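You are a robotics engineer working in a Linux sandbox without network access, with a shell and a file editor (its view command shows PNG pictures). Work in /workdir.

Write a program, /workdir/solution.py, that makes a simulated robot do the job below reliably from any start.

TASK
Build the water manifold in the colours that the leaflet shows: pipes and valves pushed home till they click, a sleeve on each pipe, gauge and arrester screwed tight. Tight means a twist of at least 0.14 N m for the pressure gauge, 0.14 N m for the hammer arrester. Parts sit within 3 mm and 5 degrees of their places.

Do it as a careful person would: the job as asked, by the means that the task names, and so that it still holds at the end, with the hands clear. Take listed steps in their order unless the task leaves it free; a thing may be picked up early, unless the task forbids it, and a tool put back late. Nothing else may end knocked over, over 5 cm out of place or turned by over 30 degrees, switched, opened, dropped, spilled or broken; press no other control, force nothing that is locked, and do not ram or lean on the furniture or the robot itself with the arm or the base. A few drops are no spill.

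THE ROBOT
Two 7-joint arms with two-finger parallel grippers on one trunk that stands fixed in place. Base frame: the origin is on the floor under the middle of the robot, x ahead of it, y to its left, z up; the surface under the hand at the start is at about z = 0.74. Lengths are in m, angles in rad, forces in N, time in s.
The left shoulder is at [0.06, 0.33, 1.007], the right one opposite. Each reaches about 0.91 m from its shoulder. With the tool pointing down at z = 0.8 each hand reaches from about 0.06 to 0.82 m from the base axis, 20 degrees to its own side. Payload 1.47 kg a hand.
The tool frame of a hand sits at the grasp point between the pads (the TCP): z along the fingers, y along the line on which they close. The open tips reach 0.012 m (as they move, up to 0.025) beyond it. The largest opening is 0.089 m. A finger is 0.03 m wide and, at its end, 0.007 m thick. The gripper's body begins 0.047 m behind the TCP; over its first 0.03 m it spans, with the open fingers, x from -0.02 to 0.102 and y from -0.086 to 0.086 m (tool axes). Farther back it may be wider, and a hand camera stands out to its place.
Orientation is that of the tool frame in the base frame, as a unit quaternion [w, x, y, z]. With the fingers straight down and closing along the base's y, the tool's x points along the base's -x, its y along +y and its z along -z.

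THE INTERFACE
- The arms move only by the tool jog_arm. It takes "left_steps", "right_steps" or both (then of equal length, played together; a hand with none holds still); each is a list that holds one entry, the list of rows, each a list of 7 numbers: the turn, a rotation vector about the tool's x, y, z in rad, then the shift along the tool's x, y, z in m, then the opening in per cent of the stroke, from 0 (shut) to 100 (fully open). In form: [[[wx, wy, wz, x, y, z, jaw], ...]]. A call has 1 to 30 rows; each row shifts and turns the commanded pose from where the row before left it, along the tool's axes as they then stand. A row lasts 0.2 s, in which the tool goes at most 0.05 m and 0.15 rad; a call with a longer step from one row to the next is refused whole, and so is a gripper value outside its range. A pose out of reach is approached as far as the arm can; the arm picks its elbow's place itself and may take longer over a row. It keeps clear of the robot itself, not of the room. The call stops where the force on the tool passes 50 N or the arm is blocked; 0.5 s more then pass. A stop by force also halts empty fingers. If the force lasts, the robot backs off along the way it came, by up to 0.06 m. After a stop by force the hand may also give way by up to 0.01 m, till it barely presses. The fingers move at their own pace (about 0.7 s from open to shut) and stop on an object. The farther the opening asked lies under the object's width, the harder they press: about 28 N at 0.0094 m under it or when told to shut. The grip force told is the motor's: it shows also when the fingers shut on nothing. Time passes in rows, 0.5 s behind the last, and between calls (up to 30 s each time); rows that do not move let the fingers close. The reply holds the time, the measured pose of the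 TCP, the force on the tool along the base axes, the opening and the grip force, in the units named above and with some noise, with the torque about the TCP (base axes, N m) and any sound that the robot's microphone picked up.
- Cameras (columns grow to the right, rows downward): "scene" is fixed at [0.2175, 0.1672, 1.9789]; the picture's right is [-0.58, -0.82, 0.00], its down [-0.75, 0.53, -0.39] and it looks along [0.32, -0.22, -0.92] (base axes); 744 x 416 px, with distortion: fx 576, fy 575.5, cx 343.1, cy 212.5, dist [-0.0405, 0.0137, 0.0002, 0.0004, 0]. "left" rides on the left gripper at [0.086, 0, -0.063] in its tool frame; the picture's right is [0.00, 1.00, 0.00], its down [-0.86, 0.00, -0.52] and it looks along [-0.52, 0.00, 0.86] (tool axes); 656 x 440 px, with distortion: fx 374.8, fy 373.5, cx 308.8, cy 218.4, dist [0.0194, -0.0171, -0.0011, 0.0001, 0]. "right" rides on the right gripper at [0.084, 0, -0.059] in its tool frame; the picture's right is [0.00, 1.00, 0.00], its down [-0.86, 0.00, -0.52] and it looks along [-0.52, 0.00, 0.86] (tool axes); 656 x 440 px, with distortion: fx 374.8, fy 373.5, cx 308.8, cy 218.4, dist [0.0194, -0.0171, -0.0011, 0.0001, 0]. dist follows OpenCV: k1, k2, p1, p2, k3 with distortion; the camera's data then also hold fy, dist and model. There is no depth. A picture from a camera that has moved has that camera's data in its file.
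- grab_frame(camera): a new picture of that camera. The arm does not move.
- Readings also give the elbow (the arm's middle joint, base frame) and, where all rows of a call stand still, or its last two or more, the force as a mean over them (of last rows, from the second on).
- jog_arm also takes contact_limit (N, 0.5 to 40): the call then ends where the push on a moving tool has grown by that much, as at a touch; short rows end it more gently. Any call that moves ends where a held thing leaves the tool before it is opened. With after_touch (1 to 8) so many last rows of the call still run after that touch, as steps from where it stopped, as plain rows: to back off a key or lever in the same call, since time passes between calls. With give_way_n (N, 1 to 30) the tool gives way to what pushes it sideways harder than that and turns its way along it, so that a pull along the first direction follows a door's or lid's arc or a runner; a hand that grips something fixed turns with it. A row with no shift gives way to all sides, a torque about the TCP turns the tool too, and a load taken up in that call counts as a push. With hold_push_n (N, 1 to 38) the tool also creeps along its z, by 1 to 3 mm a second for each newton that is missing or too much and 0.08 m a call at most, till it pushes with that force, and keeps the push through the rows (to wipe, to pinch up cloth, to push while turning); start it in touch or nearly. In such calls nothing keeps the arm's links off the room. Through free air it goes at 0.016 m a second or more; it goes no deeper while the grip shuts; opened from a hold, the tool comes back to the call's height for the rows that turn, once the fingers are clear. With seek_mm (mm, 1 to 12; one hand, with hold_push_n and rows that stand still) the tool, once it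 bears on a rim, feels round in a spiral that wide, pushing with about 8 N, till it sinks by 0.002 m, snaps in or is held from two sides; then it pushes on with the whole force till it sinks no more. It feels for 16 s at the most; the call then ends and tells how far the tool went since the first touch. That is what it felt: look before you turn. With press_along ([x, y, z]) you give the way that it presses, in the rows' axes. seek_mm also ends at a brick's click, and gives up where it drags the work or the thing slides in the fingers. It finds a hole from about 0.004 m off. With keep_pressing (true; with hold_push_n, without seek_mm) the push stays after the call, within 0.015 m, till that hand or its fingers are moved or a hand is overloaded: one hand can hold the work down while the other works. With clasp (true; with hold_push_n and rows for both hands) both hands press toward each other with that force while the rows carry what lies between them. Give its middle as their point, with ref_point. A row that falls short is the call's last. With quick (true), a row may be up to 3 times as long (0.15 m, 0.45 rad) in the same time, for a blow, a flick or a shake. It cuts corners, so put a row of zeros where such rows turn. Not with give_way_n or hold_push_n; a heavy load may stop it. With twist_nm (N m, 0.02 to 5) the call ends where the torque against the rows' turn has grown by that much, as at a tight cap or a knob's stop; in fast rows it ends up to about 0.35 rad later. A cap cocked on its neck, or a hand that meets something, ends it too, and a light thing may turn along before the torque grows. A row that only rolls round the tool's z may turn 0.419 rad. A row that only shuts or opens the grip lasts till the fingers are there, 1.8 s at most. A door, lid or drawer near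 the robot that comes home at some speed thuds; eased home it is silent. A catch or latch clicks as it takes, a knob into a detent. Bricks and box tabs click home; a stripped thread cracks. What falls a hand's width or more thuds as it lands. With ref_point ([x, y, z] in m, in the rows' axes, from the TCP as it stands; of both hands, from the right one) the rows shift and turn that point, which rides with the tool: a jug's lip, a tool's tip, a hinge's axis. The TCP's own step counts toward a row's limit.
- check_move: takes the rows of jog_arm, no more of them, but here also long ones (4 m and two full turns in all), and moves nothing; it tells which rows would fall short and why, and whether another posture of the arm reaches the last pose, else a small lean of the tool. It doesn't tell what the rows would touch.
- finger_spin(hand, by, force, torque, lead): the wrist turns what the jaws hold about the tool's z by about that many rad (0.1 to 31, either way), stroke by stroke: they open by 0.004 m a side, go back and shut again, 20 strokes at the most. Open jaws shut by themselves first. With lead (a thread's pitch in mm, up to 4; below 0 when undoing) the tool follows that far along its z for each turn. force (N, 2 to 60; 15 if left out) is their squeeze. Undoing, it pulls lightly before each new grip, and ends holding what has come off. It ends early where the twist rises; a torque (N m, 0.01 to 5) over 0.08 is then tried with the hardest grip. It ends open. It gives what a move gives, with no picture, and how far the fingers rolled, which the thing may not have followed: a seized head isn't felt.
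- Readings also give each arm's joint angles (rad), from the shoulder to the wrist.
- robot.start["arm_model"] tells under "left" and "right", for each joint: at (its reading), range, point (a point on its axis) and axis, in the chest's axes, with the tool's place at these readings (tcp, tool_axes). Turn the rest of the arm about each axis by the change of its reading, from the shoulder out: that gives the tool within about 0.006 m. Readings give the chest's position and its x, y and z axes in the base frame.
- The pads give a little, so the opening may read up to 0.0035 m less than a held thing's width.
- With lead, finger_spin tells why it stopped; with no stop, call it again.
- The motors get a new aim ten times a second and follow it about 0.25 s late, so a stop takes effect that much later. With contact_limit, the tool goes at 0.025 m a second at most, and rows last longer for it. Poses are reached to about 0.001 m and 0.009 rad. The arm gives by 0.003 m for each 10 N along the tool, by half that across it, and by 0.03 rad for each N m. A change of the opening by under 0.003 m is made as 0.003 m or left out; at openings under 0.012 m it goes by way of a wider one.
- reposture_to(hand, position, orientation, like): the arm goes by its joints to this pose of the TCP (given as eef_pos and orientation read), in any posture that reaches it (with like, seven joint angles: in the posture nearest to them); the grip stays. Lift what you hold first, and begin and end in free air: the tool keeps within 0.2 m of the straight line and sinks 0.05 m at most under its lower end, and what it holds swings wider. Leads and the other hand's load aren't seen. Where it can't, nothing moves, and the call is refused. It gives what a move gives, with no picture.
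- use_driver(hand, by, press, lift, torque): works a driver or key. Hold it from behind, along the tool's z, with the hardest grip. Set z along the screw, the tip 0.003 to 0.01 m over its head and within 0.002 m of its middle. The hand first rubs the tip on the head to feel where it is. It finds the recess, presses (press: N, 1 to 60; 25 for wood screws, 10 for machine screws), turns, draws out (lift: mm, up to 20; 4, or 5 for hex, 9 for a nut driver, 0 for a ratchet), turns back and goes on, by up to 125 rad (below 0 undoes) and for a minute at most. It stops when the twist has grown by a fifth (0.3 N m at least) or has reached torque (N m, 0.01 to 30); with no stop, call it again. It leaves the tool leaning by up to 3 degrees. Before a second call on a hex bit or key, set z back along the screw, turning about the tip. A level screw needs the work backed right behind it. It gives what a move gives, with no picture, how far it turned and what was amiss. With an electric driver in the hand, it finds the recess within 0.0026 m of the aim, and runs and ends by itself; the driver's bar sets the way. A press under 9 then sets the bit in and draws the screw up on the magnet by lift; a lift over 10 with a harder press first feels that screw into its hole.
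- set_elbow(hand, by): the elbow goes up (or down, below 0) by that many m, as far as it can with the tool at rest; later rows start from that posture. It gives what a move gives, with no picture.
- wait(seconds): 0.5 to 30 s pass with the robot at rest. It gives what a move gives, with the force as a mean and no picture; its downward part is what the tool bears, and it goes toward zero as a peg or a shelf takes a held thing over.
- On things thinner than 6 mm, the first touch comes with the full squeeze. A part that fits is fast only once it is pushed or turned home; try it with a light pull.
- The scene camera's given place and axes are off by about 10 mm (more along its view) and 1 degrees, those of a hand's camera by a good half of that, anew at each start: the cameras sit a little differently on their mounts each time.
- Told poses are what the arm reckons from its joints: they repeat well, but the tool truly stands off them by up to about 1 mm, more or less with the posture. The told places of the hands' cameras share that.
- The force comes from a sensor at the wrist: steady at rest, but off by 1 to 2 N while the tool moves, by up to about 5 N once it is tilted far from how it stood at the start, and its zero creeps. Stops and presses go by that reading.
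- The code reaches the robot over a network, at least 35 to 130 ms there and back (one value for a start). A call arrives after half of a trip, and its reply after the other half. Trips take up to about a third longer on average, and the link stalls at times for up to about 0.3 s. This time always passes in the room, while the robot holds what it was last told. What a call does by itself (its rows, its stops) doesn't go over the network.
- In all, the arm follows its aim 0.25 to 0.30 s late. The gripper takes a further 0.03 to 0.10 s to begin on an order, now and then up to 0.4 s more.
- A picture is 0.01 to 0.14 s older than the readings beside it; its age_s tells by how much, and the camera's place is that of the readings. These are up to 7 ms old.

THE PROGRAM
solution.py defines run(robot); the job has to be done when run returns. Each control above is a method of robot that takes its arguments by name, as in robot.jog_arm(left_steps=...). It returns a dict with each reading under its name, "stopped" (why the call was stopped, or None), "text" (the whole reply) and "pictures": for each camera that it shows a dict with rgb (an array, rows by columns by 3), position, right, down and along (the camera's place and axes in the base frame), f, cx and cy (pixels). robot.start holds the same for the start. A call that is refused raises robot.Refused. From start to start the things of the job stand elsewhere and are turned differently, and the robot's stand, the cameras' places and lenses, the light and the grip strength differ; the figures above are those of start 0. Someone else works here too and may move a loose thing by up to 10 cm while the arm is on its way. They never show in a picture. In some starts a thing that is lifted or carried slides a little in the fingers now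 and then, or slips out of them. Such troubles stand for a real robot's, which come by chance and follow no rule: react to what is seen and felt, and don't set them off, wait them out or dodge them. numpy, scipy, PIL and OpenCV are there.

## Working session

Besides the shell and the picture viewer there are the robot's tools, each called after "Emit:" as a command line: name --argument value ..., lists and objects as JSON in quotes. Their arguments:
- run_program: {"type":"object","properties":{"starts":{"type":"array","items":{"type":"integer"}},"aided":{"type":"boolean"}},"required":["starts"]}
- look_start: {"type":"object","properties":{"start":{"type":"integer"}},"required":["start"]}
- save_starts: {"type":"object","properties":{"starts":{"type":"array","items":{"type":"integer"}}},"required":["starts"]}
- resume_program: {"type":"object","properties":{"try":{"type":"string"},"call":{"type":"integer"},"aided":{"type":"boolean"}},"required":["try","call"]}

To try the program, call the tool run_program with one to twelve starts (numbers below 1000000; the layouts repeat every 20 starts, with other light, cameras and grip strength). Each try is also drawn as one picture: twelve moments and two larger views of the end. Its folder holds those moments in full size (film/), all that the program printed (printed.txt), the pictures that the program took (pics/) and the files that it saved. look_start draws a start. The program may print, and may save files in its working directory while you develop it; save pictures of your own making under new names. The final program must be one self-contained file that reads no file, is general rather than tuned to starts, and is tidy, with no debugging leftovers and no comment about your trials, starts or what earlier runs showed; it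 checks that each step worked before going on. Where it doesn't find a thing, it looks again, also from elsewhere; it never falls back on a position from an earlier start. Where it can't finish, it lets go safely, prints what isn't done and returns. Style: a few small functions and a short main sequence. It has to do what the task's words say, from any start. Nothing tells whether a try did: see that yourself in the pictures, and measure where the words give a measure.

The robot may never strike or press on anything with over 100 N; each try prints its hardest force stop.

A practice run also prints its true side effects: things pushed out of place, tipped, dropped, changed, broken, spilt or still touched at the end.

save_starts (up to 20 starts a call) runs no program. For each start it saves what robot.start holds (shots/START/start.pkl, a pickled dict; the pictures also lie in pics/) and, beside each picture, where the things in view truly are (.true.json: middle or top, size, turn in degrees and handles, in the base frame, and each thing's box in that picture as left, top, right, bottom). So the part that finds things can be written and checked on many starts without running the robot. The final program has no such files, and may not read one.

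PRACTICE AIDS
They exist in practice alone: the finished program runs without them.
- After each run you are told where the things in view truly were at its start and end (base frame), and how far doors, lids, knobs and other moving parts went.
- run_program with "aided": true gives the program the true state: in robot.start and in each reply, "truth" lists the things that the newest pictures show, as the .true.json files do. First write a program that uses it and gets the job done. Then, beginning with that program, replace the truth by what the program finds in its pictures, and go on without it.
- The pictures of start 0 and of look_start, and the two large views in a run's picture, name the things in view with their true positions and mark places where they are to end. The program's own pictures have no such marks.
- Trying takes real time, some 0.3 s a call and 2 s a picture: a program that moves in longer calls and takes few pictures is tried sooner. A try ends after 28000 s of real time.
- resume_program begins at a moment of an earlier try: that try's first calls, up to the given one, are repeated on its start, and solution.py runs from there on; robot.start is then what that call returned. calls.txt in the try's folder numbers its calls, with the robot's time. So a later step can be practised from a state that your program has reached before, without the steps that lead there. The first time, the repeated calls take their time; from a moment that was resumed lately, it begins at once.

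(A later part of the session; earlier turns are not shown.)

View /workdir/tmp/a.png

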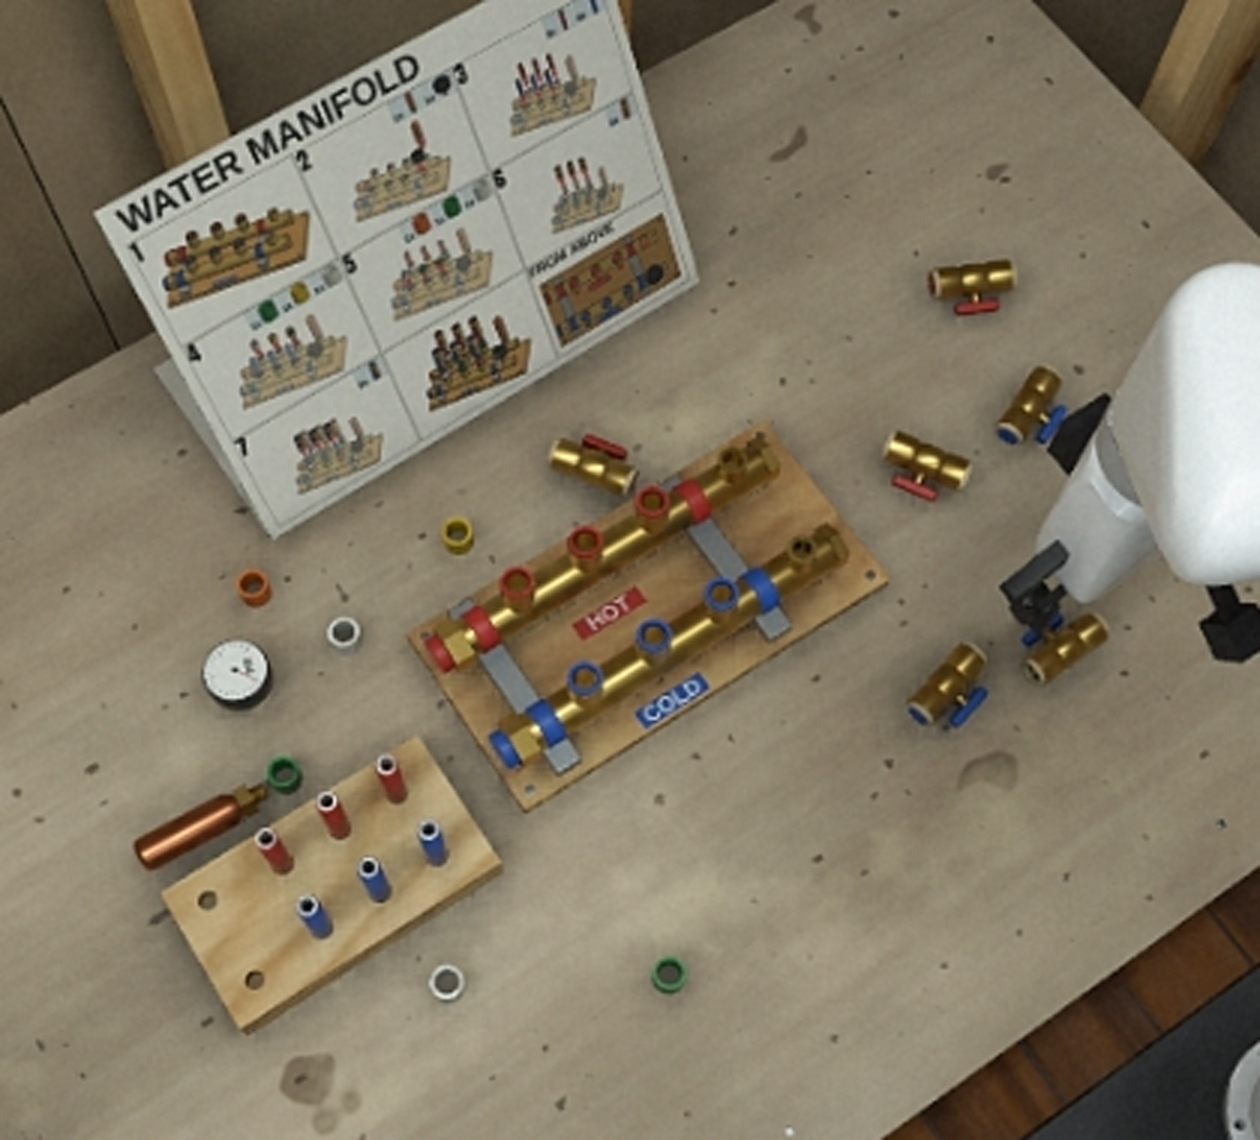

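View /workdir/tmp/sc0.png

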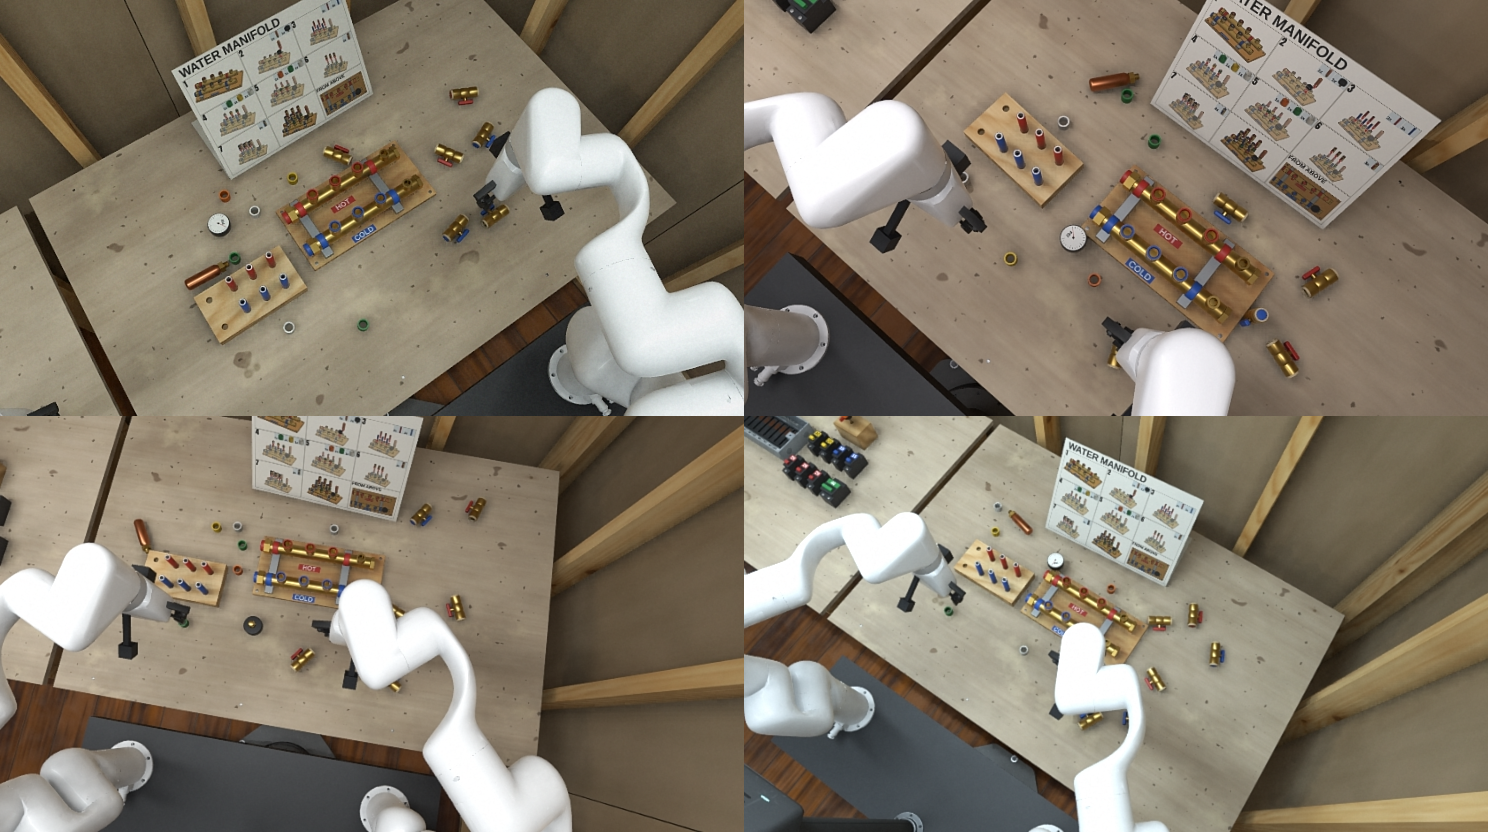

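View /workdir/tmp/sc1.png

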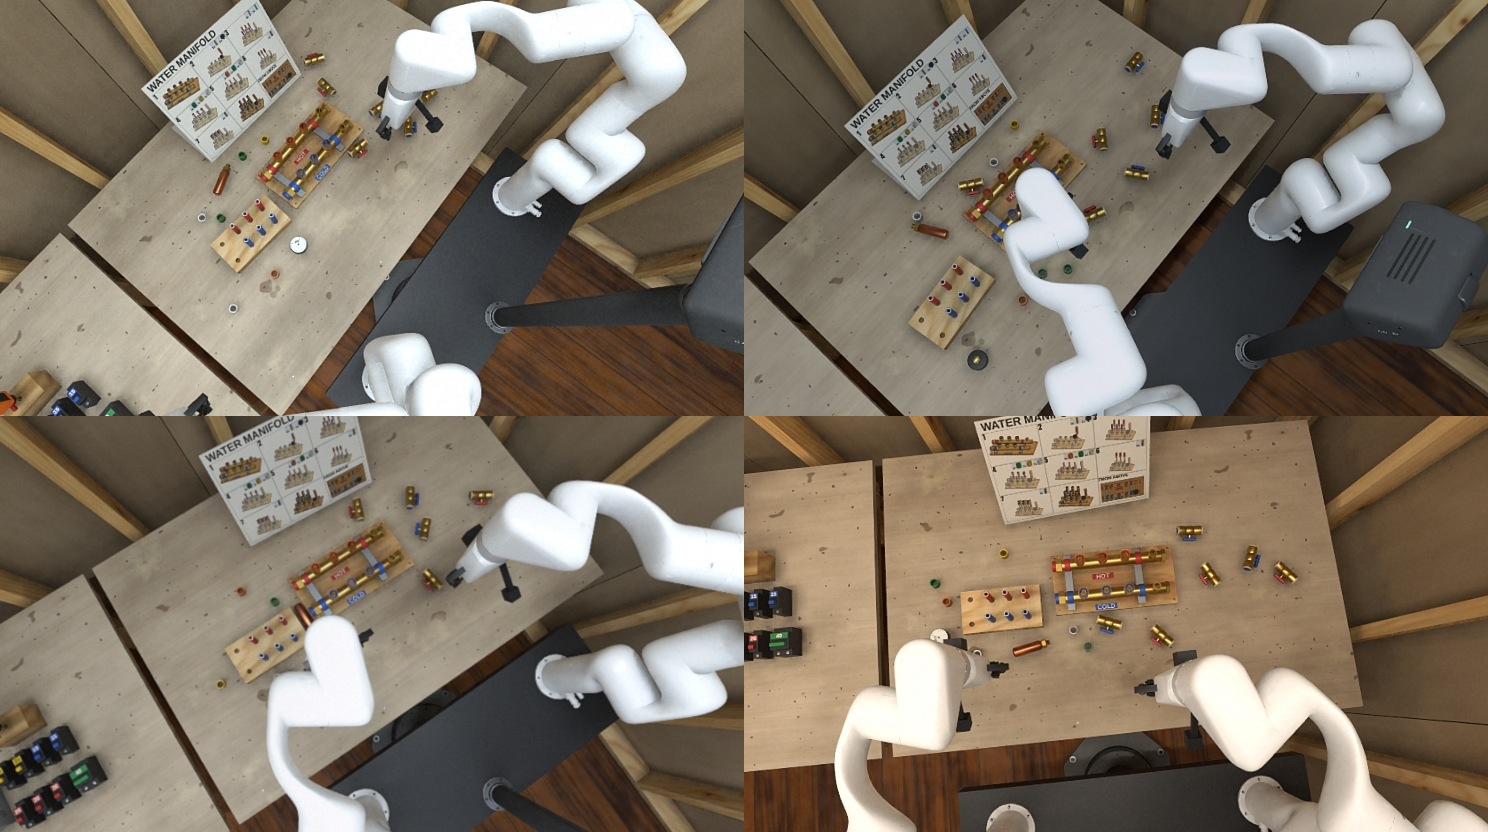

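View /workdir/tmp/sc2.png

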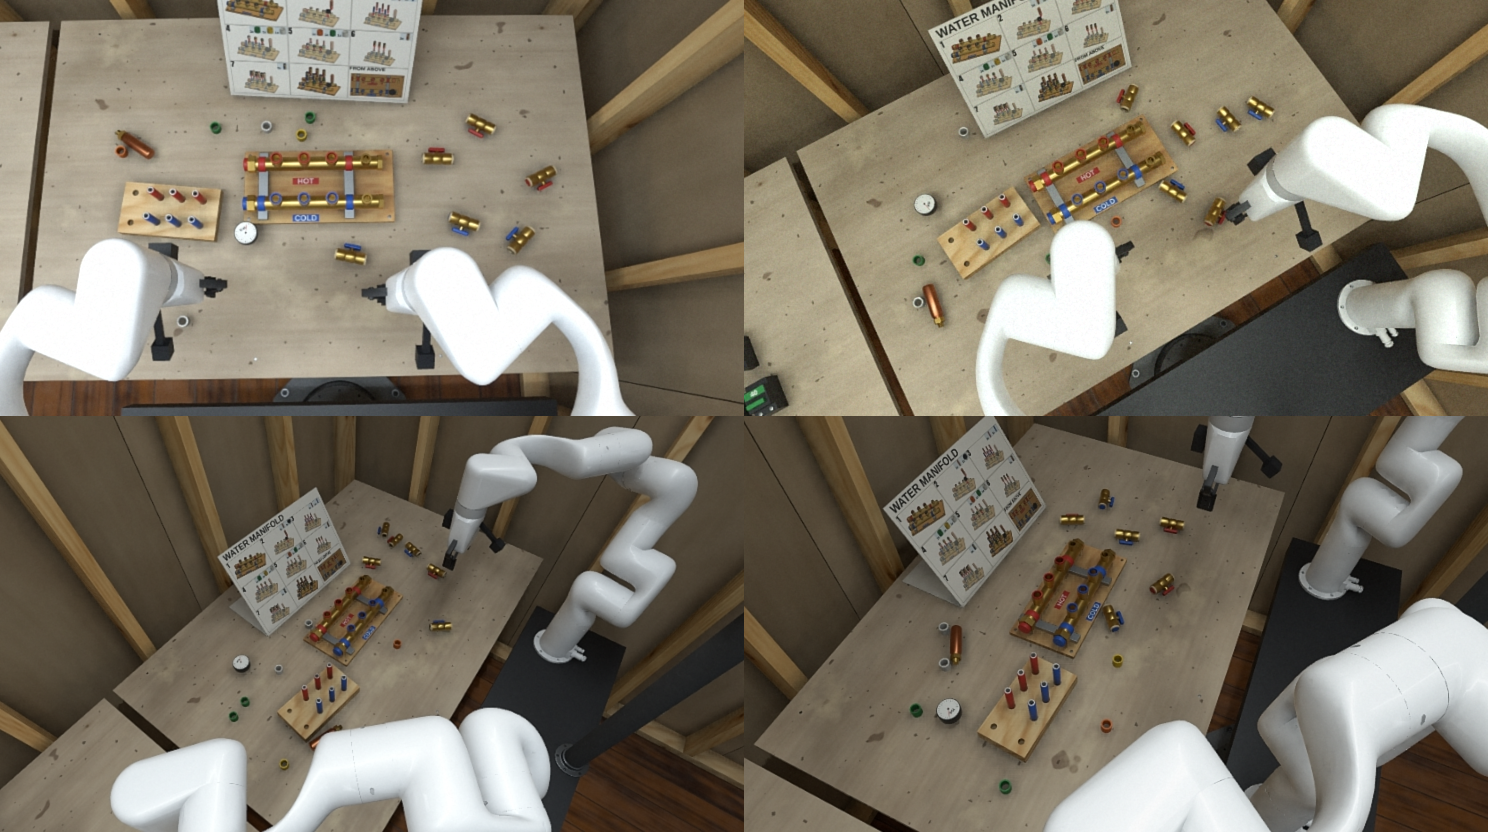

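View /workdir/tmp/sc3.png

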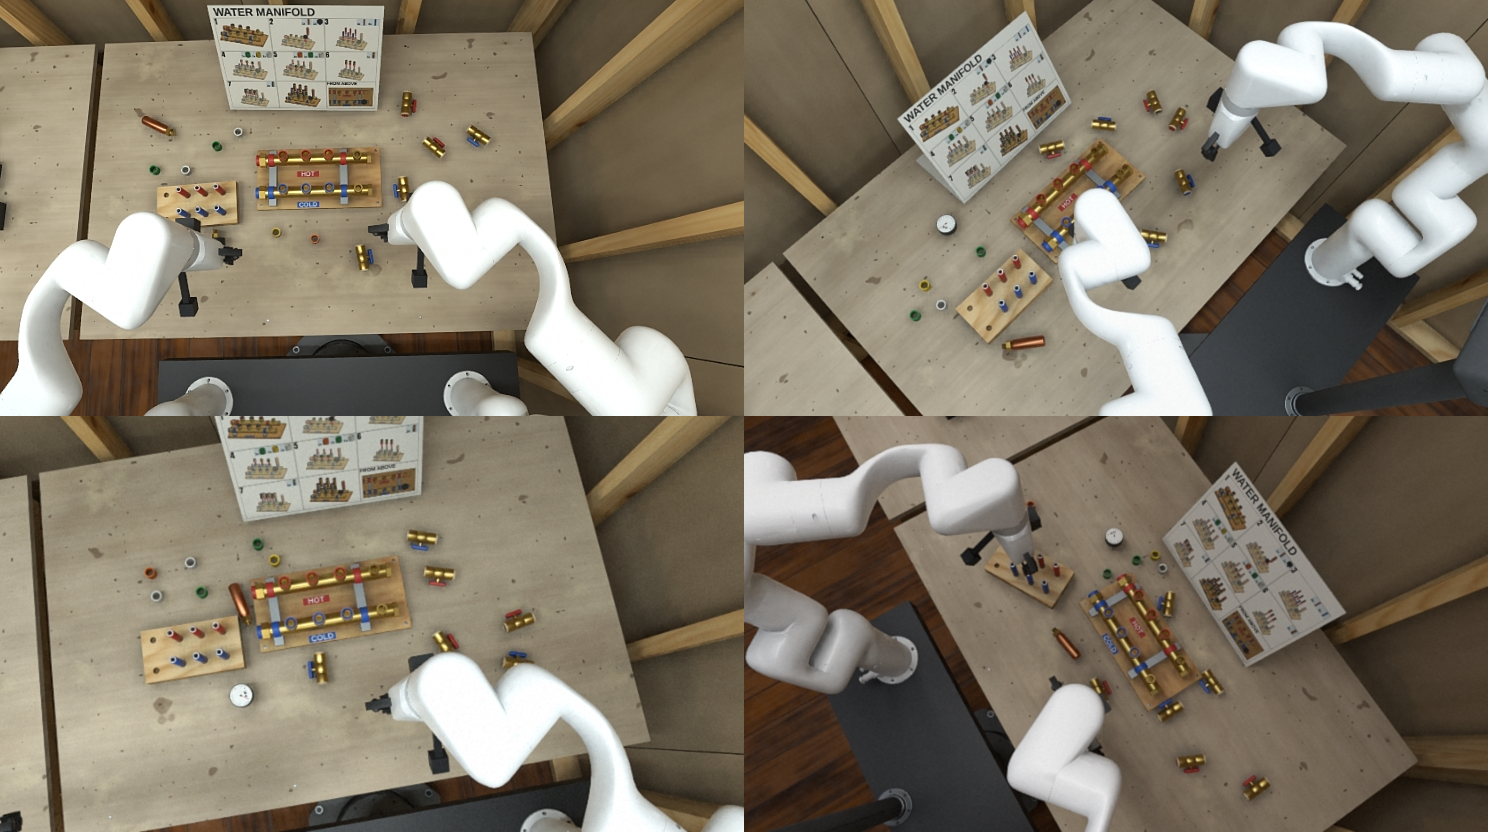

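View /workdir/tmp/sc4.png

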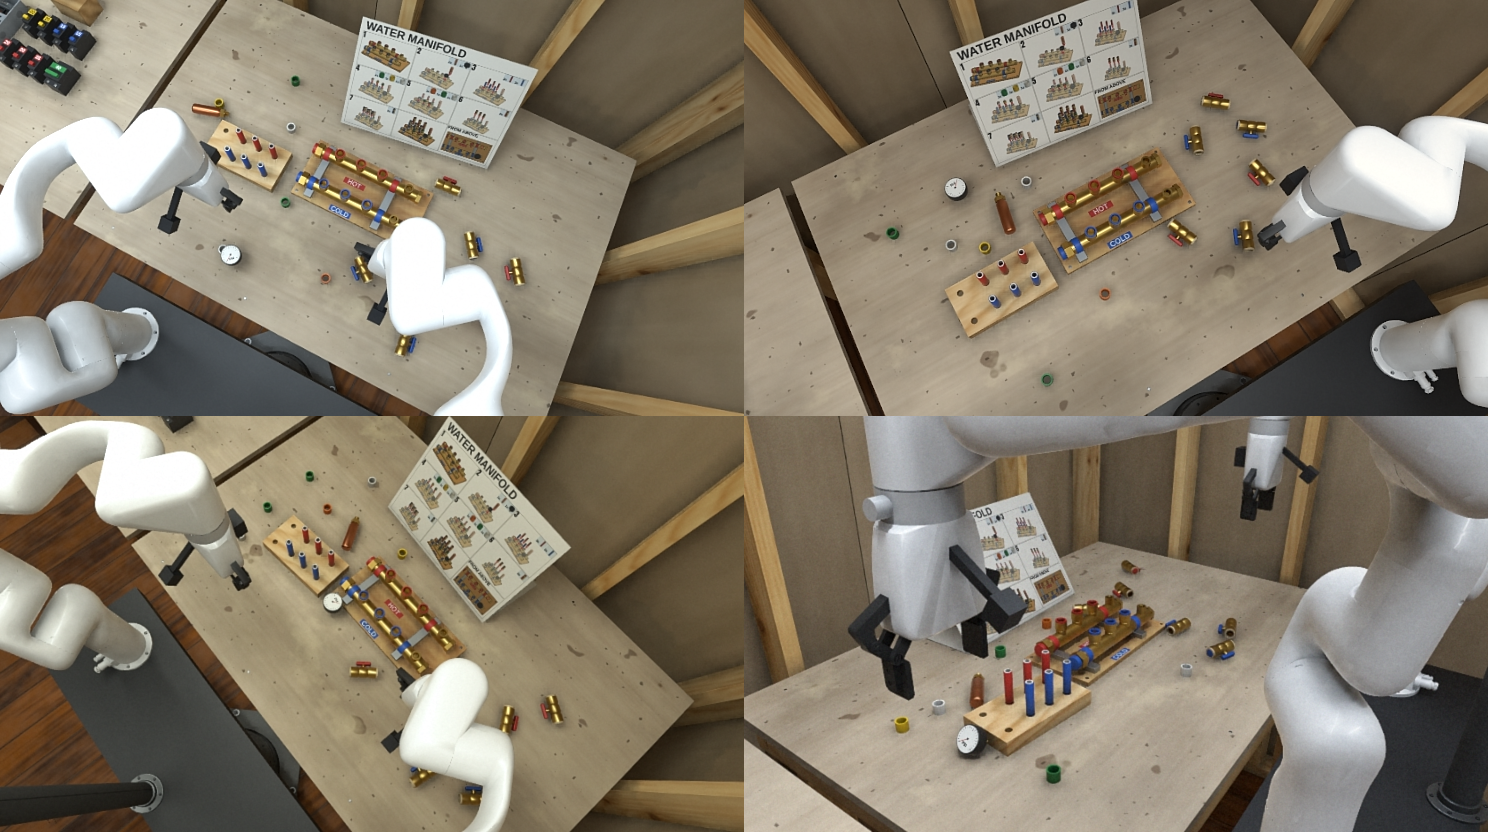

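```bash
cd /workdir; python3 -c "
import json,pickle
for i in range(20):
    d=pickle.load(open(f'shots/{i}/start.pkl','rb'))
    t=json.load(open(f'shots/{i}/pics/000_scene.true.json'))['things']
    print(i,d['left_eef_pos'],d['right_eef_pos'],d['left_orientation'],d['chest position'],d['pictures']['scene']['position'],d['pictures']['left']['f'],d['pictures']['right']['f'])
    import collections
    g=collections.defaultdict(list)
    for x in t: g[x['name']].append((*x['centre'],x['yaw'],x['tilt']))
    for k,v in g.items(): print('   ',k,v if k!='pipe stub' else v[:1]+[len(v)])
"
```

```text
0 [0.5103, 0.5825, 0.9925] [0.4207, -0.3275, 1.0224] [0.0, 0.0, 1.0, 0.0] [0.0, 0.0002, 1.007] [0.2175 0.1672 1.9789] 374.8 374.8
    marker sleeve [(0.749, 0.05, 0.75, 14.0, 0), (0.396, -0.01, 0.75, -22.0, 0), (0.823, 0.088, 0.75, -155.0, 0), (0.478, 0.125, 0.75, 135.0, 0), (0.773, -0.068, 0.75, 179.0, 0), (0.677, 0.144, 0.75, -56.0, 0)]
    pipe stub [(0.557, 0.179, 0.793, -90.0, 0), 6]
    shut-off valve [(0.441, -0.405, 0.751, 2.0, 90), (0.609, -0.52, 0.751, -158.0, 90), (0.454, -0.313, 0.751, -167.0, 90), (0.768, -0.196, 0.751, -58.0, 90)]
1 [0.4211, 0.1929, 1.0156] [0.4279, -0.1767, 1.0585] [0.0, 0.0, 1.0, 0.0] [-0.0, -0.0001, 1.0068] [ 0.3775 -0.0943  1.8229] 374.8 374.8
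    marker sleeve [(0.487, 0.298, 0.75, 141.0, 0), (0.829, 0.162, 0.75, 85.0, 0), (0.498, -0.025, 0.75, 87.0, 0), (0.702, 0.222, 0.75, -90.0, 0), (0.428, 0.121, 0.75, -99.0, 0), (0.787, 0.058, 0.75, -169.0, 0)]
    pipe stub [(0.581, 0.271, 0.793, -94.0, 0), 6]
    shut-off valve [(0.767, -0.138, 0.751, -178.0, 90), (0.432, -0.147, 0.751, -70.0, 90), (0.625, -0.291, 0.775, -109.0, 0), (0.614, -0.382, 0.751, -19.0, 90)]
2 [0.4103, 0.2143, 1.0734] [0.4246, -0.1829, 1.0681] [-0.001, 0.0, 1.0, 0.0] [0.0001, -0.0001, 1.0071] [ 0.2496 -0.1564  1.9863] 374.8 374.8
    marker sleeve [(0.775, -0.078, 0.75, 119.0, 0), (0.446, 0.274, 0.75, 17.0, 0), (0.614, 0.161, 0.75, 75.0, 0), (0.737, 0.188, 0.75, 120.0, 0), (0.727, 0.247, 0.75, 144.0, 0), (0.687, 0.165, 0.75, 8.0, 0)]
    pipe stub [(0.537, 0.325, 0.793, -91.0, 0), 6]
    shut-off valve [(0.391, -0.294, 0.751, -31.0, 90), (0.569, -0.27, 0.751, 155.0, 90), (0.858, -0.317, 0.751, -124.0, 90), (0.909, -0.46, 0.751, 70.0, 90)]
3 [0.4201, 0.1942, 1.0595] [0.4076, -0.2193, 1.0912] [-0.001, 0.0, 1.0, 0.0] [0.0, -0.0002, 1.0069] [ 0.1692 -0.3836  2.1941] 374.8 374.8
    marker sleeve [(0.462, 0.028, 0.75, -170.0, 0), (0.438, 0.286, 0.75, 174.0, 0), (0.762, -0.076, 0.75, 53.0, 0), (0.804, 0.378, 0.75, 117.0, 0), (0.728, 0.331, 0.75, 118.0, 0), (0.572, 0.414, 0.75, 69.0, 0)]
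    pipe stub [(0.584, 0.27, 0.793, -89.0, 0), 6]
    shut-off valve [(0.402, -0.235, 0.751, 64.0, 90), (0.465, -0.33, 0.751, 116.0, 90), (0.756, -0.44, 0.751, -66.0, 90), (0.592, -0.328, 0.751, 152.0, 90)]
4 [0.3466, 0.6101, 1.1118] [0.4303, -0.1709, 1.025] [0.0, 0.0, 1.0, 0.0] [-0.0, 0.0001, 1.0069] [0.2241 0.2919 1.9082] 374.8 374.8
    marker sleeve [(0.506, 0.444, 0.75, -111.0, 0), (0.716, 0.271, 0.75, 83.0, 0), (0.478, 0.298, 0.75, -157.0, 0), (0.758, 0.306, 0.75, 91.0, 0), (0.78, -0.004, 0.75, -126.0, 0), (0.801, 0.081, 0.75, -74.0, 0)]
    pipe stub [(0.584, 0.276, 0.793, -95.0, 0), 6]
    shut-off valve [(0.444, -0.326, 0.751, -142.0, 90), (0.555, -0.317, 0.751, 165.0, 90), (0.47, -0.452, 0.751, -15.0, 90), (0.747, -0.268, 0.751, 79.0, 90)]
5 [0.4347, 0.1566, 1.0441] [0.3473, -0.1819, 1.1035] [-0.001, 0.0, 1.0, 0.0] [-0.0, 0.0001, 1.007] [0.1587 0.3599 2.1702] 374.8 374.8
    marker sleeve [(0.759, 0.039, 0.75, 82.0, 0), (0.4, 0.139, 0.75, 144.0, 0), (0.435, 0.278, 0.75, 94.0, 0), (0.81, 0.292, 0.75, 21.0, 0), (0.796, -0.088, 0.75, 179.0, 0), (0.443, 0.191, 0.75, -80.0, 0)]
    pipe stub [(0.54, 0.419, 0.793, -84.0, 0), 6]
    shut-off valve [(0.493, -0.378, 0.751, -147.0, 90), (0.655, -0.481, 0.751, -176.0, 90), (0.43, -0.2, 0.751, -62.0, 90), (0.758, 0.133, 0.751, 142.0, 90)]
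6 [0.4243, 0.1853, 1.075] [0.428, -0.1748, 1.0379] [0.0, 0.0, 1.0, 0.0] [-0.0001, -0.0, 1.007] [0.3612 0.2241 1.8857] 374.8 374.8
    marker sleeve [(0.472, 0.113, 0.75, -85.0, 0), (0.411, 0.295, 0.75, -169.0, 0), (0.766, 0.29, 0.75, 170.0, 0), (0.494, 0.332, 0.75, -15.0, 0), (0.567, 0.475, 0.75, 84.0, 0), (0.686, 0.225, 0.75, 159.0, 0)]
    pipe stub [(0.557, 0.329, 0.793, -90.0, 0), 6]
    shut-off valve [(0.632, -0.263, 0.751, 45.0, 90), (0.732, -0.295, 0.751, -127.0, 90), (0.462, -0.375, 0.751, -67.0, 90), (0.488, -0.189, 0.751, 97.0, 90)]
7 [0.4518, 0.3229, 1.0529] [0.3855, -0.0688, 1.1002] [0.0, 0.0, 1.0, 0.0] [0.0001, -0.0001, 1.007] [0.402  0.0942 1.9106] 374.8 374.8
    marker sleeve [(0.519, 0.381, 0.75, -155.0, 0), (0.511, 0.082, 0.75, 173.0, 0), (0.673, 0.456, 0.75, -99.0, 0), (0.559, 0.117, 0.75, 52.0, 0), (0.794, 0.29, 0.75, -64.0, 0), (0.73, 0.487, 0.75, 68.0, 0)]
    pipe stub [(0.607, 0.329, 0.793, -90.0, 0), 6]
    shut-off valve [(0.563, 0.02, 0.751, 158.0, 90), (0.709, -0.404, 0.751, -115.0, 90), (0.802, -0.238, 0.751, 175.0, 90), (0.657, -0.486, 0.751, 129.0, 90)]
8 [0.3895, 0.25, 1.068] [0.3726, -0.12, 1.0739] [0.0, 0.001, 1.0, 0.0] [0.0, 0.0, 1.0071] [0.3255 0.004  1.9211] 374.8 374.8
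    marker sleeve [(0.784, 0.161, 0.75, 58.0, 0), (0.785, 0.28, 0.75, 118.0, 0), (0.73, 0.497, 0.75, -132.0, 0), (0.342, 0.335, 0.75, 123.0, 0), (0.763, 0.08, 0.75, 0.0, 0), (0.807, 0.06, 0.75, -145.0, 0)]
    pipe stub [(0.559, 0.399, 0.793, -96.0, 0), 6]
    shut-off valve [(0.485, -0.03, 0.751, -13.0, 90), (0.546, -0.282, 0.751, 159.0, 90), (0.513, -0.406, 0.751, 44.0, 90), (0.779, -0.337, 0.751, 151.0, 90)]
9 [0.4133, 0.2077, 1.0624] [0.376, -0.1112, 1.0721] [0.0, 0.0, 1.0, 0.0] [-0.0002, 0.0, 1.0069] [0.3529 0.233  1.8738] 374.8 374.8
    marker sleeve [(0.903, 0.284, 0.75, 81.0, 0), (0.667, 0.52, 0.75, -2.0, 0), (0.518, 0.069, 0.75, -173.0, 0), (0.578, 0.56, 0.75, -176.0, 0), (0.451, 0.123, 0.75, 43.0, 0), (0.517, 0.247, 0.75, 25.0, 0)]
    pipe stub [(0.612, 0.364, 0.793, -83.0, 0), 6]
    shut-off valve [(0.604, -0.303, 0.751, 96.0, 90), (0.518, -0.094, 0.751, -63.0, 90), (0.59, -0.391, 0.751, 115.0, 90), (0.416, -0.151, 0.751, -150.0, 90)]
10 [0.4512, 0.6669, 1.0734] [0.4132, -0.2083, 1.0417] [0.0, 0.0, 1.0, 0.0] [0.0001, 0.0, 1.0069] [0.1921 0.6342 1.8324] 374.8 374.8
    marker sleeve [(0.745, 0.054, 0.75, 11.0, 0), (0.719, 0.43, 0.75, 46.0, 0), (0.469, -0.045, 0.75, -38.0, 0), (0.713, 0.24, 0.75, 124.0, 0), (0.516, 0.451, 0.75, -41.0, 0), (0.724, 0.377, 0.75, -53.0, 0)]
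    pipe stub [(0.524, 0.282, 0.793, -98.0, 0), 6]
    shut-off valve [(0.789, -0.474, 0.751, 24.0, 90), (0.642, -0.437, 0.751, 69.0, 90), (0.393, -0.189, 0.751, -51.0, 90), (0.724, -0.448, 0.751, -4.0, 90)]
11 [0.3057, 0.6462, 1.1227] [0.3765, -0.1088, 1.0982] [0.0, 0.0, 1.0, 0.0] [0.0, 0.0, 1.0069] [0.2822 0.7265 1.747 ] 374.8 374.8
    marker sleeve [(0.814, 0.3, 0.75, -130.0, 0), (0.807, 0.423, 0.75, -148.0, 0), (0.42, 0.287, 0.75, 46.0, 0), (0.871, 0.216, 0.75, -121.0, 0), (0.459, 0.127, 0.75, -99.0, 0), (0.551, 0.489, 0.75, 71.0, 0)]
    pipe stub [(0.563, 0.34, 0.793, -95.0, 0), 6]
    shut-off valve [(0.513, 0.017, 0.751, -141.0, 90), (0.696, -0.373, 0.751, -166.0, 90), (0.585, -0.254, 0.751, 103.0, 90), (0.487, -0.35, 0.751, 99.0, 90)]
12 [0.3963, 0.2394, 1.0934] [0.4357, -0.1561, 1.0654] [0.001, 0.0, 1.0, -0.001] [0.0001, -0.0, 1.007] [ 0.31   -0.0235  1.9358] 374.8 374.8
    marker sleeve [(0.778, 0.264, 0.75, -36.0, 0), (0.74, 0.325, 0.75, -121.0, 0), (0.472, 0.053, 0.75, 109.0, 0), (0.671, 0.408, 0.75, 14.0, 0), (0.491, 0.156, 0.75, -166.0, 0), (0.676, 0.498, 0.75, -137.0, 0)]
    pipe stub [(0.54, 0.392, 0.793, -87.0, 0), 6]
    shut-off valve [(0.419, -0.079, 0.751, -81.0, 90), (0.747, -0.403, 0.751, 141.0, 90), (0.601, -0.185, 0.751, 95.0, 90), (0.449, -0.338, 0.751, -165.0, 90)]
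13 [0.4367, 0.1527, 1.0307] [0.4128, -0.2089, 1.0934] [0.0, 0.0, 1.0, 0.0] [-0.0001, 0.0, 1.0071] [0.2103 0.4085 2.1488] 374.8 374.8
    marker sleeve [(0.519, 0.015, 0.75, 105.0, 0), (0.706, 0.492, 0.75, 13.0, 0), (0.466, 0.18, 0.75, -10.0, 0), (0.679, 0.43, 0.75, 10.0, 0), (0.746, 0.427, 0.75, 131.0, 0), (0.714, 0.27, 0.75, -23.0, 0)]
    pipe stub [(0.557, 0.329, 0.793, -90.0, 0), 6]
    shut-off valve [(0.469, -0.242, 0.751, -119.0, 90), (0.748, -0.22, 0.751, -53.0, 90), (0.425, -0.059, 0.751, 124.0, 90), (0.791, -0.06, 0.751, 149.0, 90)]
14 [0.3019, 0.6491, 1.0441] [0.3861, -0.0656, 1.0841] [0.0, 0.0, 1.0, 0.0] [0.0002, -0.0, 1.007] [0.3526 0.0674 1.9484] 374.8 374.8
    marker sleeve [(0.786, 0.338, 0.75, 52.0, 0), (0.714, 0.323, 0.75, 40.0, 0), (0.779, 0.433, 0.75, -77.0, 0), (0.72, 0.423, 0.75, -7.0, 0), (0.759, 0.149, 0.75, 86.0, 0), (0.805, 0.181, 0.75, 167.0, 0)]
    pipe stub [(0.557, 0.379, 0.793, -90.0, 0), 6]
    shut-off valve [(0.499, 0.091, 0.751, 87.0, 90), (0.441, -0.346, 0.751, -19.0, 90), (0.751, -0.189, 0.751, 161.0, 90), (0.532, -0.365, 0.751, 10.0, 90)]
15 [0.462, 0.2952, 1.0352] [0.3844, -0.0726, 1.0742] [0.0, 0.0, 1.0, 0.0] [0.0001, -0.0002, 1.0071] [ 0.3753 -0.1027  1.9075] 374.8 374.8
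    marker sleeve [(0.503, 0.512, 0.75, -40.0, 0), (0.664, 0.24, 0.75, 100.0, 0), (0.588, 0.529, 0.75, 151.0, 0), (0.801, 0.173, 0.75, -177.0, 0), (0.806, 0.217, 0.75, 71.0, 0), (0.755, 0.232, 0.75, -121.0, 0)]
    pipe stub [(0.45, 0.362, 0.793, -62.0, 0), 6]
    shut-off valve [(0.754, 0.084, 0.753, 138.0, 90), (0.731, -0.153, 0.751, -179.0, 90), (0.602, -0.152, 0.753, 88.0, 90), (0.483, -0.021, 0.751, -7.0, 90)]
16 [0.4062, 0.2219, 1.0666] [0.434, -0.161, 1.0402] [0.0, 0.0, 1.0, 0.0] [-0.0001, 0.0001, 1.0069] [ 0.2803 -0.1127  1.9131] 374.8 374.8
    marker sleeve [(0.341, 0.237, 0.75, -143.0, 0), (0.524, 0.158, 0.75, 53.0, 0), (0.394, -0.028, 0.75, 56.0, 0), (0.718, 0.247, 0.75, -78.0, 0), (0.692, 0.461, 0.75, -25.0, 0), (0.853, 0.307, 0.75, -162.0, 0)]
    pipe stub [(0.563, 0.336, 0.793, -90.0, 0), 6]
    shut-off valve [(0.452, -0.098, 0.751, 139.0, 90), (0.344, -0.275, 0.751, -83.0, 90), (0.644, -0.329, 0.751, -56.0, 90), (0.485, -0.439, 0.751, 133.0, 90)]
17 [0.3214, 0.6337, 1.0539] [0.373, -0.1184, 1.0709] [0.0, 0.0, 1.0, -0.001] [0.0, 0.0, 1.007] [0.2905 0.3156 1.9056] 374.8 374.8
    marker sleeve [(0.795, 0.189, 0.75, -77.0, 0), (0.38, 0.355, 0.75, -89.0, 0), (0.476, 0.161, 0.75, -18.0, 0), (0.74, 0.407, 0.75, 81.0, 0), (0.698, 0.343, 0.75, -176.0, 0), (0.833, 0.512, 0.75, -69.0, 0)]
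    pipe stub [(0.566, 0.374, 0.793, -89.0, 0), 6]
    shut-off valve [(0.653, -0.357, 0.751, 144.0, 90), (0.436, -0.18, 0.751, 61.0, 90), (0.695, -0.215, 0.751, 64.0, 90), (0.543, -0.302, 0.751, 96.0, 90)]
18 [0.3572, 0.1602, 1.1084] [0.4713, -0.2742, 1.0298] [0.0, 0.0, 1.0, 0.0] [0.0001, -0.0001, 1.0069] [ 0.2872 -0.2654  1.8927] 374.8 374.8
    marker sleeve [(0.471, 0.399, 0.75, 26.0, 0), (0.736, 0.429, 0.75, 159.0, 0), (0.707, 0.313, 0.75, 142.0, 0), (0.861, 0.299, 0.75, 136.0, 0), (0.775, 0.074, 0.75, 109.0, 0), (0.581, 0.425, 0.75, -50.0, 0)]
    pipe stub [(0.539, 0.257, 0.793, -85.0, 0), 6]
    shut-off valve [(0.58, -0.343, 0.751, 50.0, 90), (0.43, -0.379, 0.751, 82.0, 90), (0.489, -0.496, 0.751, 47.0, 90), (0.486, -0.103, 0.751, 47.0, 90)]
19 [0.3891, 0.5583, 1.0837] [0.3718, -0.2754, 1.0694] [-0.001, 0.0, 1.0, 0.0] [-0.0, 0.0001, 1.007] [-0.0124  0.8839  1.3699] 374.8 374.8
    marker sleeve [(0.417, -0.105, 0.75, 107.0, 0), (0.442, 0.317, 0.75, 44.0, 0), (0.795, -0.105, 0.75, 8.0, 0), (0.731, 0.298, 0.75, 89.0, 0), (0.743, 0.375, 0.75, 94.0, 0), (0.788, 0.067, 0.75, 110.0, 0)]
    pipe stub [(0.559, 0.234, 0.793, -96.0, 0), 6]
    shut-off valve [(0.531, -0.279, 0.753, -9.0, 90), (0.388, -0.229, 0.751, 161.0, 90), (0.426, -0.345, 0.751, 19.0, 90), (0.755, -0.387, 0.751, 61.0, 90)]
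```

Emit:
look_start --start 1

```text
time: 0.0
left_eef_pos: [0.4211, 0.1929, 1.0156]
left_orientation: [0.0, 0.0, 1.0, 0.0]
left_wrist_force: [0.0, 0.0, 0.0]
left_torque: [0.0, 0.0, 0.0]
left_opening: 0.0888
left_finger_force: 0.1
left_joint angles: [0.67, -0.321, -0.271, 2.215, -0.089, 1.239, -2.7]
left_elbow: [0.0341, 0.369, 1.3008]
right_eef_pos: [0.4279, -0.1767, 1.0585]
right_orientation: [0.001, 0.001, 1.0, 0.0]
right_wrist_force: [0.0, 0.0, 0.0]
right_torque: [0.0, 0.0, 0.0]
right_opening: 0.0888
right_finger_force: 0.0
right_joint angles: [1.459, -0.466, -0.857, 2.047, -0.351, 1.421, -2.428]
right_elbow: [0.088, -0.4351, 1.284]
chest position: [-0.0, -0.0001, 1.0068]
chest axes: [[1.0, -0.0002, 0.0], [0.0002, 1.0, 0.0], [0.0, 0.0, 1.0]]
pictures: runs/002_start1/pics/000_scene.png, runs/002_start1/pics/000_right.png, runs/002_start1/pics/000_left.png
```

```bash
cd /workdir; mkdir -p dev; cat > dev/base.py <<'EOF'
import numpy as np, cv2, pickle
from scipy.spatial.transform import Rotation as Rot

def rot_of(q):
    return Rot.from_quat([q[1], q[2], q[3], q[0]]).as_matrix()

def tool(z, y):
    z = np.array(z, float); z /= np.linalg.norm(z)
    y = np.array(y, float); y -= z * (y @ z); y /= np.linalg.norm(y)
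    return np.column_stack([np.cross(y, z), y, z])

class Arm:
    def __init__(s, robot, name):
        s.robot, s.name = robot, name
        r = robot.start
        s.p = np.array(r[name + '_eef_pos']); s.R = rot_of(r[name + '_orientation']); s.jaw = 100
    def rows(s, p, R, jaw, step=0.045, turn=0.14):
        rv = Rot.from_matrix(s.R.T @ R).as_rotvec()
        n = int(max(1, np.ceil(np.linalg.norm(p - s.p) / step), np.ceil(np.linalg.norm(rv) / turn)))
        out = []; Rk = s.R
        for k in range(n):
            out.append([*(rv / n), *(Rk.T @ (p - s.p) / n), jaw])
            Rk = Rk @ Rot.from_rotvec(rv / n).as_matrix()
        return [[float(v) for v in r] for r in out]
    def go(s, p=None, R=None, jaw=None, step=0.045, **kw):
        p = s.p if p is None else np.array(p, float); R = s.R if R is None else R
        jaw = s.jaw if jaw is None else jaw
        rows = s.rows(p, R, jaw, step)
        for i in range(0, len(rows), 30):
            r = s.robot.jog_arm(**{s.name + '_steps': [rows[i:i + 30]]}, **kw)
        s.p, s.R, s.jaw = p, R, jaw
        s.r = r
        m = np.array(r[s.name + '_eef_pos']); Rm = rot_of(r[s.name + '_orientation'])
        print(s.name, 'go', np.round(p, 4), 'err', np.round((m - p) * 1000, 1), np.round(np.degrees(Rot.from_matrix(Rm @ R.T).as_rotvec()), 2), r['stopped'], r[s.name + '_joint angles'], list(r['pictures']))
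        return r
EOF
cat dev/base.py > solution.py; cat >> solution.py <<'EOF'

def run(robot):
    print(robot.start.get('truth'))
    print([a for a in dir(robot) if not a.startswith('_')])
    R = Arm(robot, 'right'); L = Arm(robot, 'left')
    r = R.go([0.62, -0.10, 1.0])
    print(r['text'])
    print(r.get('truth'))
    r = robot.grab_frame(camera='right'); print(r.keys(), r['text'])
    for y in (-0.07, 0.05, -0.18):
      for p in ([0.76, y, 0.92],):
        R.go(p, tool([np.sin(0.6), 0, -np.cos(0.6)], [0, 1, 0]))
        r = robot.grab_frame(camera='right')
    R.go([0.72, -0.07, 0.95], tool([np.sin(0.6), 0, -np.cos(0.6)], [0, 1, 0]))
    r = robot.grab_frame(camera='right')
    r = robot.grab_frame(camera='scene')
EOF
```

```text
(no output)
```

Emit:
run_program --starts '[0]' --aided true

```text
start 0: the program ran to its end; ended at 11 s after 11 calls; force stops 0; side effects: none; picture: runs/003_start0/film.png
truly, at the start (base frame, m): marker sleeve middle [0.749, 0.05, 0.75], turned 14.0 degrees; marker sleeve middle [0.396, -0.01, 0.75], turned -22.0 degrees; marker sleeve middle [0.823, 0.088, 0.75], turned -155.0 degrees; marker sleeve middle [0.478, 0.125, 0.75], turned 135.0 degrees; marker sleeve middle [0.773, -0.068, 0.75], turned 179.0 degrees; marker sleeve middle [0.677, 0.144, 0.75], turned -56.0 degrees; pipe stub middle [0.557, 0.179, 0.793], turned -90.0 degrees; pipe stub middle [0.557, 0.131, 0.793], turned -90.0 degrees; pipe stub middle [0.557, 0.083, 0.793], turned -90.0 degrees; pipe stub middle [0.613, 0.179, 0.793], turned -90.0 degrees; pipe stub middle [0.613, 0.131, 0.793], turned -90.0 degrees; pipe stub middle [0.613, 0.083, 0.793], turned -90.0 degrees; shut-off valve middle [0.441, -0.405, 0.751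], turned 2.0 degrees; shut-off valve middle [0.609, -0.52, 0.751], turned -158.0 degrees; shut-off valve middle [0.454, -0.313, 0.751], turned -167.0 degrees; shut-off valve middle [0.768, -0.196, 0.751], turned -58.0 degrees
truly, at the end (base frame, m): marker sleeve middle [0.749, 0.05, 0.75], turned 14.0 degrees; marker sleeve middle [0.396, -0.01, 0.75], turned -22.0 degrees; marker sleeve middle [0.823, 0.088, 0.75], turned -155.0 degrees; marker sleeve middle [0.478, 0.125, 0.75], turned 135.0 degrees; marker sleeve middle [0.773, -0.068, 0.75], turned 179.0 degrees; marker sleeve middle [0.677, 0.144, 0.75], turned -56.0 degrees; pipe stub middle [0.557, 0.179, 0.793], turned -90.0 degrees; pipe stub middle [0.557, 0.131, 0.793], turned -90.0 degrees; pipe stub middle [0.557, 0.083, 0.793], turned -90.0 degrees; pipe stub middle [0.613, 0.179, 0.793], turned -90.0 degrees; pipe stub middle [0.613, 0.131, 0.793], turned -90.0 degrees; pipe stub middle [0.613, 0.083, 0.793], turned -90.0 degrees; shut-off valve middle [0.441, -0.405, 0.751], turned 2.0 degrees; shut-off valve middle [0.609, -0.52, 0.751], turned -158.0 degrees; shut-off valve middle [0.454, -0.313, 0.751], turned -167.0 degrees; shut-off valve middle [0.768, -0.196, 0.751], turned -58.0 degrees
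: -155.0, 'tilt': 0, 'foot_top_z': [0.74, 0.76]}, {'name': 'marker sleeve', 'centre': [0.478, 0.125, 0.75], 'size': [0.024, 0.022, 0.02], 'yaw': 135.0, 'tilt': 0, 'foot_top_z': [0.74, 0.76]}, {'name': 'marker sleeve', 'centre': [0.773, -0.068, 0.75], 'size': [0.024, 0.022, 0.02], 'yaw': 179.0, 'tilt': 0, 'foot_top_z': [0.74, 0.76]}, {'name': 'marker sleeve', 'centre': [0.677, 0.144, 0.75], 'size': [0.024, 0.022, 0.02], 'yaw': -56.0, 'tilt': 0, 'foot_top_z': [0.74, 0.76]}, {'name': 'pipe stub', 'centre': [0.557, 0.179, 0.793], 'size': [0.016, 0.016, 0.09], 'yaw': -90.0, 'tilt': 0, 'foot_top_z': [0.748, 0.838]}, {'name': 'pipe stub', 'centre': [0.557, 0.131, 0.793], 'size': [0.016, 0.016, 0.09], 'yaw': -90.0, 'tilt': 0, 'foot_top_z': [0.748, 0.838]}, {'name': 'pipe stub', 'centre': [0.557, 0.083, 0.793], 'size': [0.016, 0.016, 0.09], 'yaw': -90.0, 'tilt': 0, 'foot_top_z': [0.748, 0.838]}, {'name': 'pipe stub', 'centre': [0.613, 0.179, 0.793], 'size': [0.016, 0.016, 0.09], 'yaw': -90.0, 'tilt': 0, 'foot_top_z': [0.748, 0.838]}, {'name': 'pipe stub', 'centre': [0.613, 0.131, 0.793], 'size': [0.016, 0.016, 0.09], 'yaw': -90.0, 'tilt': 0, 'foot_top_z': [0.748, 0.838]}, {'name': 'pipe stub', 'centre': [0.613, 0.083, 0.793], 'size': [0.016, 0.016, 0.09], 'yaw': -90.0, 'tilt': 0, 'foot_top_z': [0.748, 0.838]}, {'name': 'shut-off valve', 'centre': [0.441, -0.405, 0.751], 'size': [0.027, 0.042, 0.07], 'yaw': 2.0, 'tilt': 90, 'foot_top_z': [0.732, 0.77]}, {'name': 'shut-off valve', 'centre': [0.609, -0.52, 0.751], 'size': [0.027, 0.042, 0.07], 'yaw': -158.0, 'tilt': 90, 'foot_top_z': [0.732, 0.77]}, {'name': 'shut-off valve', 'centre': [0.454, -0.313, 0.751], 'size': [0.027, 0.042, 0.07], 'yaw': -167.0, 'tilt': 90, 'foot_top_z': [0.732, 0.77]}, {'name': 'shut-off valve', 'centre': [0.768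, -0.196, 0.751], 'size': [0.027, 0.042, 0.07], 'yaw': -58.0, 'tilt': 90, 'foot_top_z': [0.732, 0.77]}]
dict_keys(['stopped', 'text', 'taken', 'truth', 'pictures']) taken
right go [ 0.76 -0.07  0.92] err [ 0.5 -0.8 -0.8] [-0.36 -0.06  0.01] None [-1.943, -1.23, 1.777, 1.379, 1.279, 0.85, 2.983] []
right go [0.76 0.05 0.92] err [ -0.3 -80.1  -0.8] [ 0.03 -0.06 -0.11] None [-1.939, -1.489, 1.473, 1.269, 1.566, 1.089, 3.063] []
right go [ 0.76 -0.18  0.92] err [ -0.3 -80.2  -0.3] [ 0.03 -0.06 -0.11] None [-2.051, -1.386, 1.525, 1.641, 1.724, 1.101, 2.51] []
right go [ 0.72 -0.07  0.95] err [  0.  -81.   -0.4] [-0.01 -0.06 -0.36] None [-1.815, -1.396, 1.445, 1.686, 1.614, 1.117, 2.724] []
```

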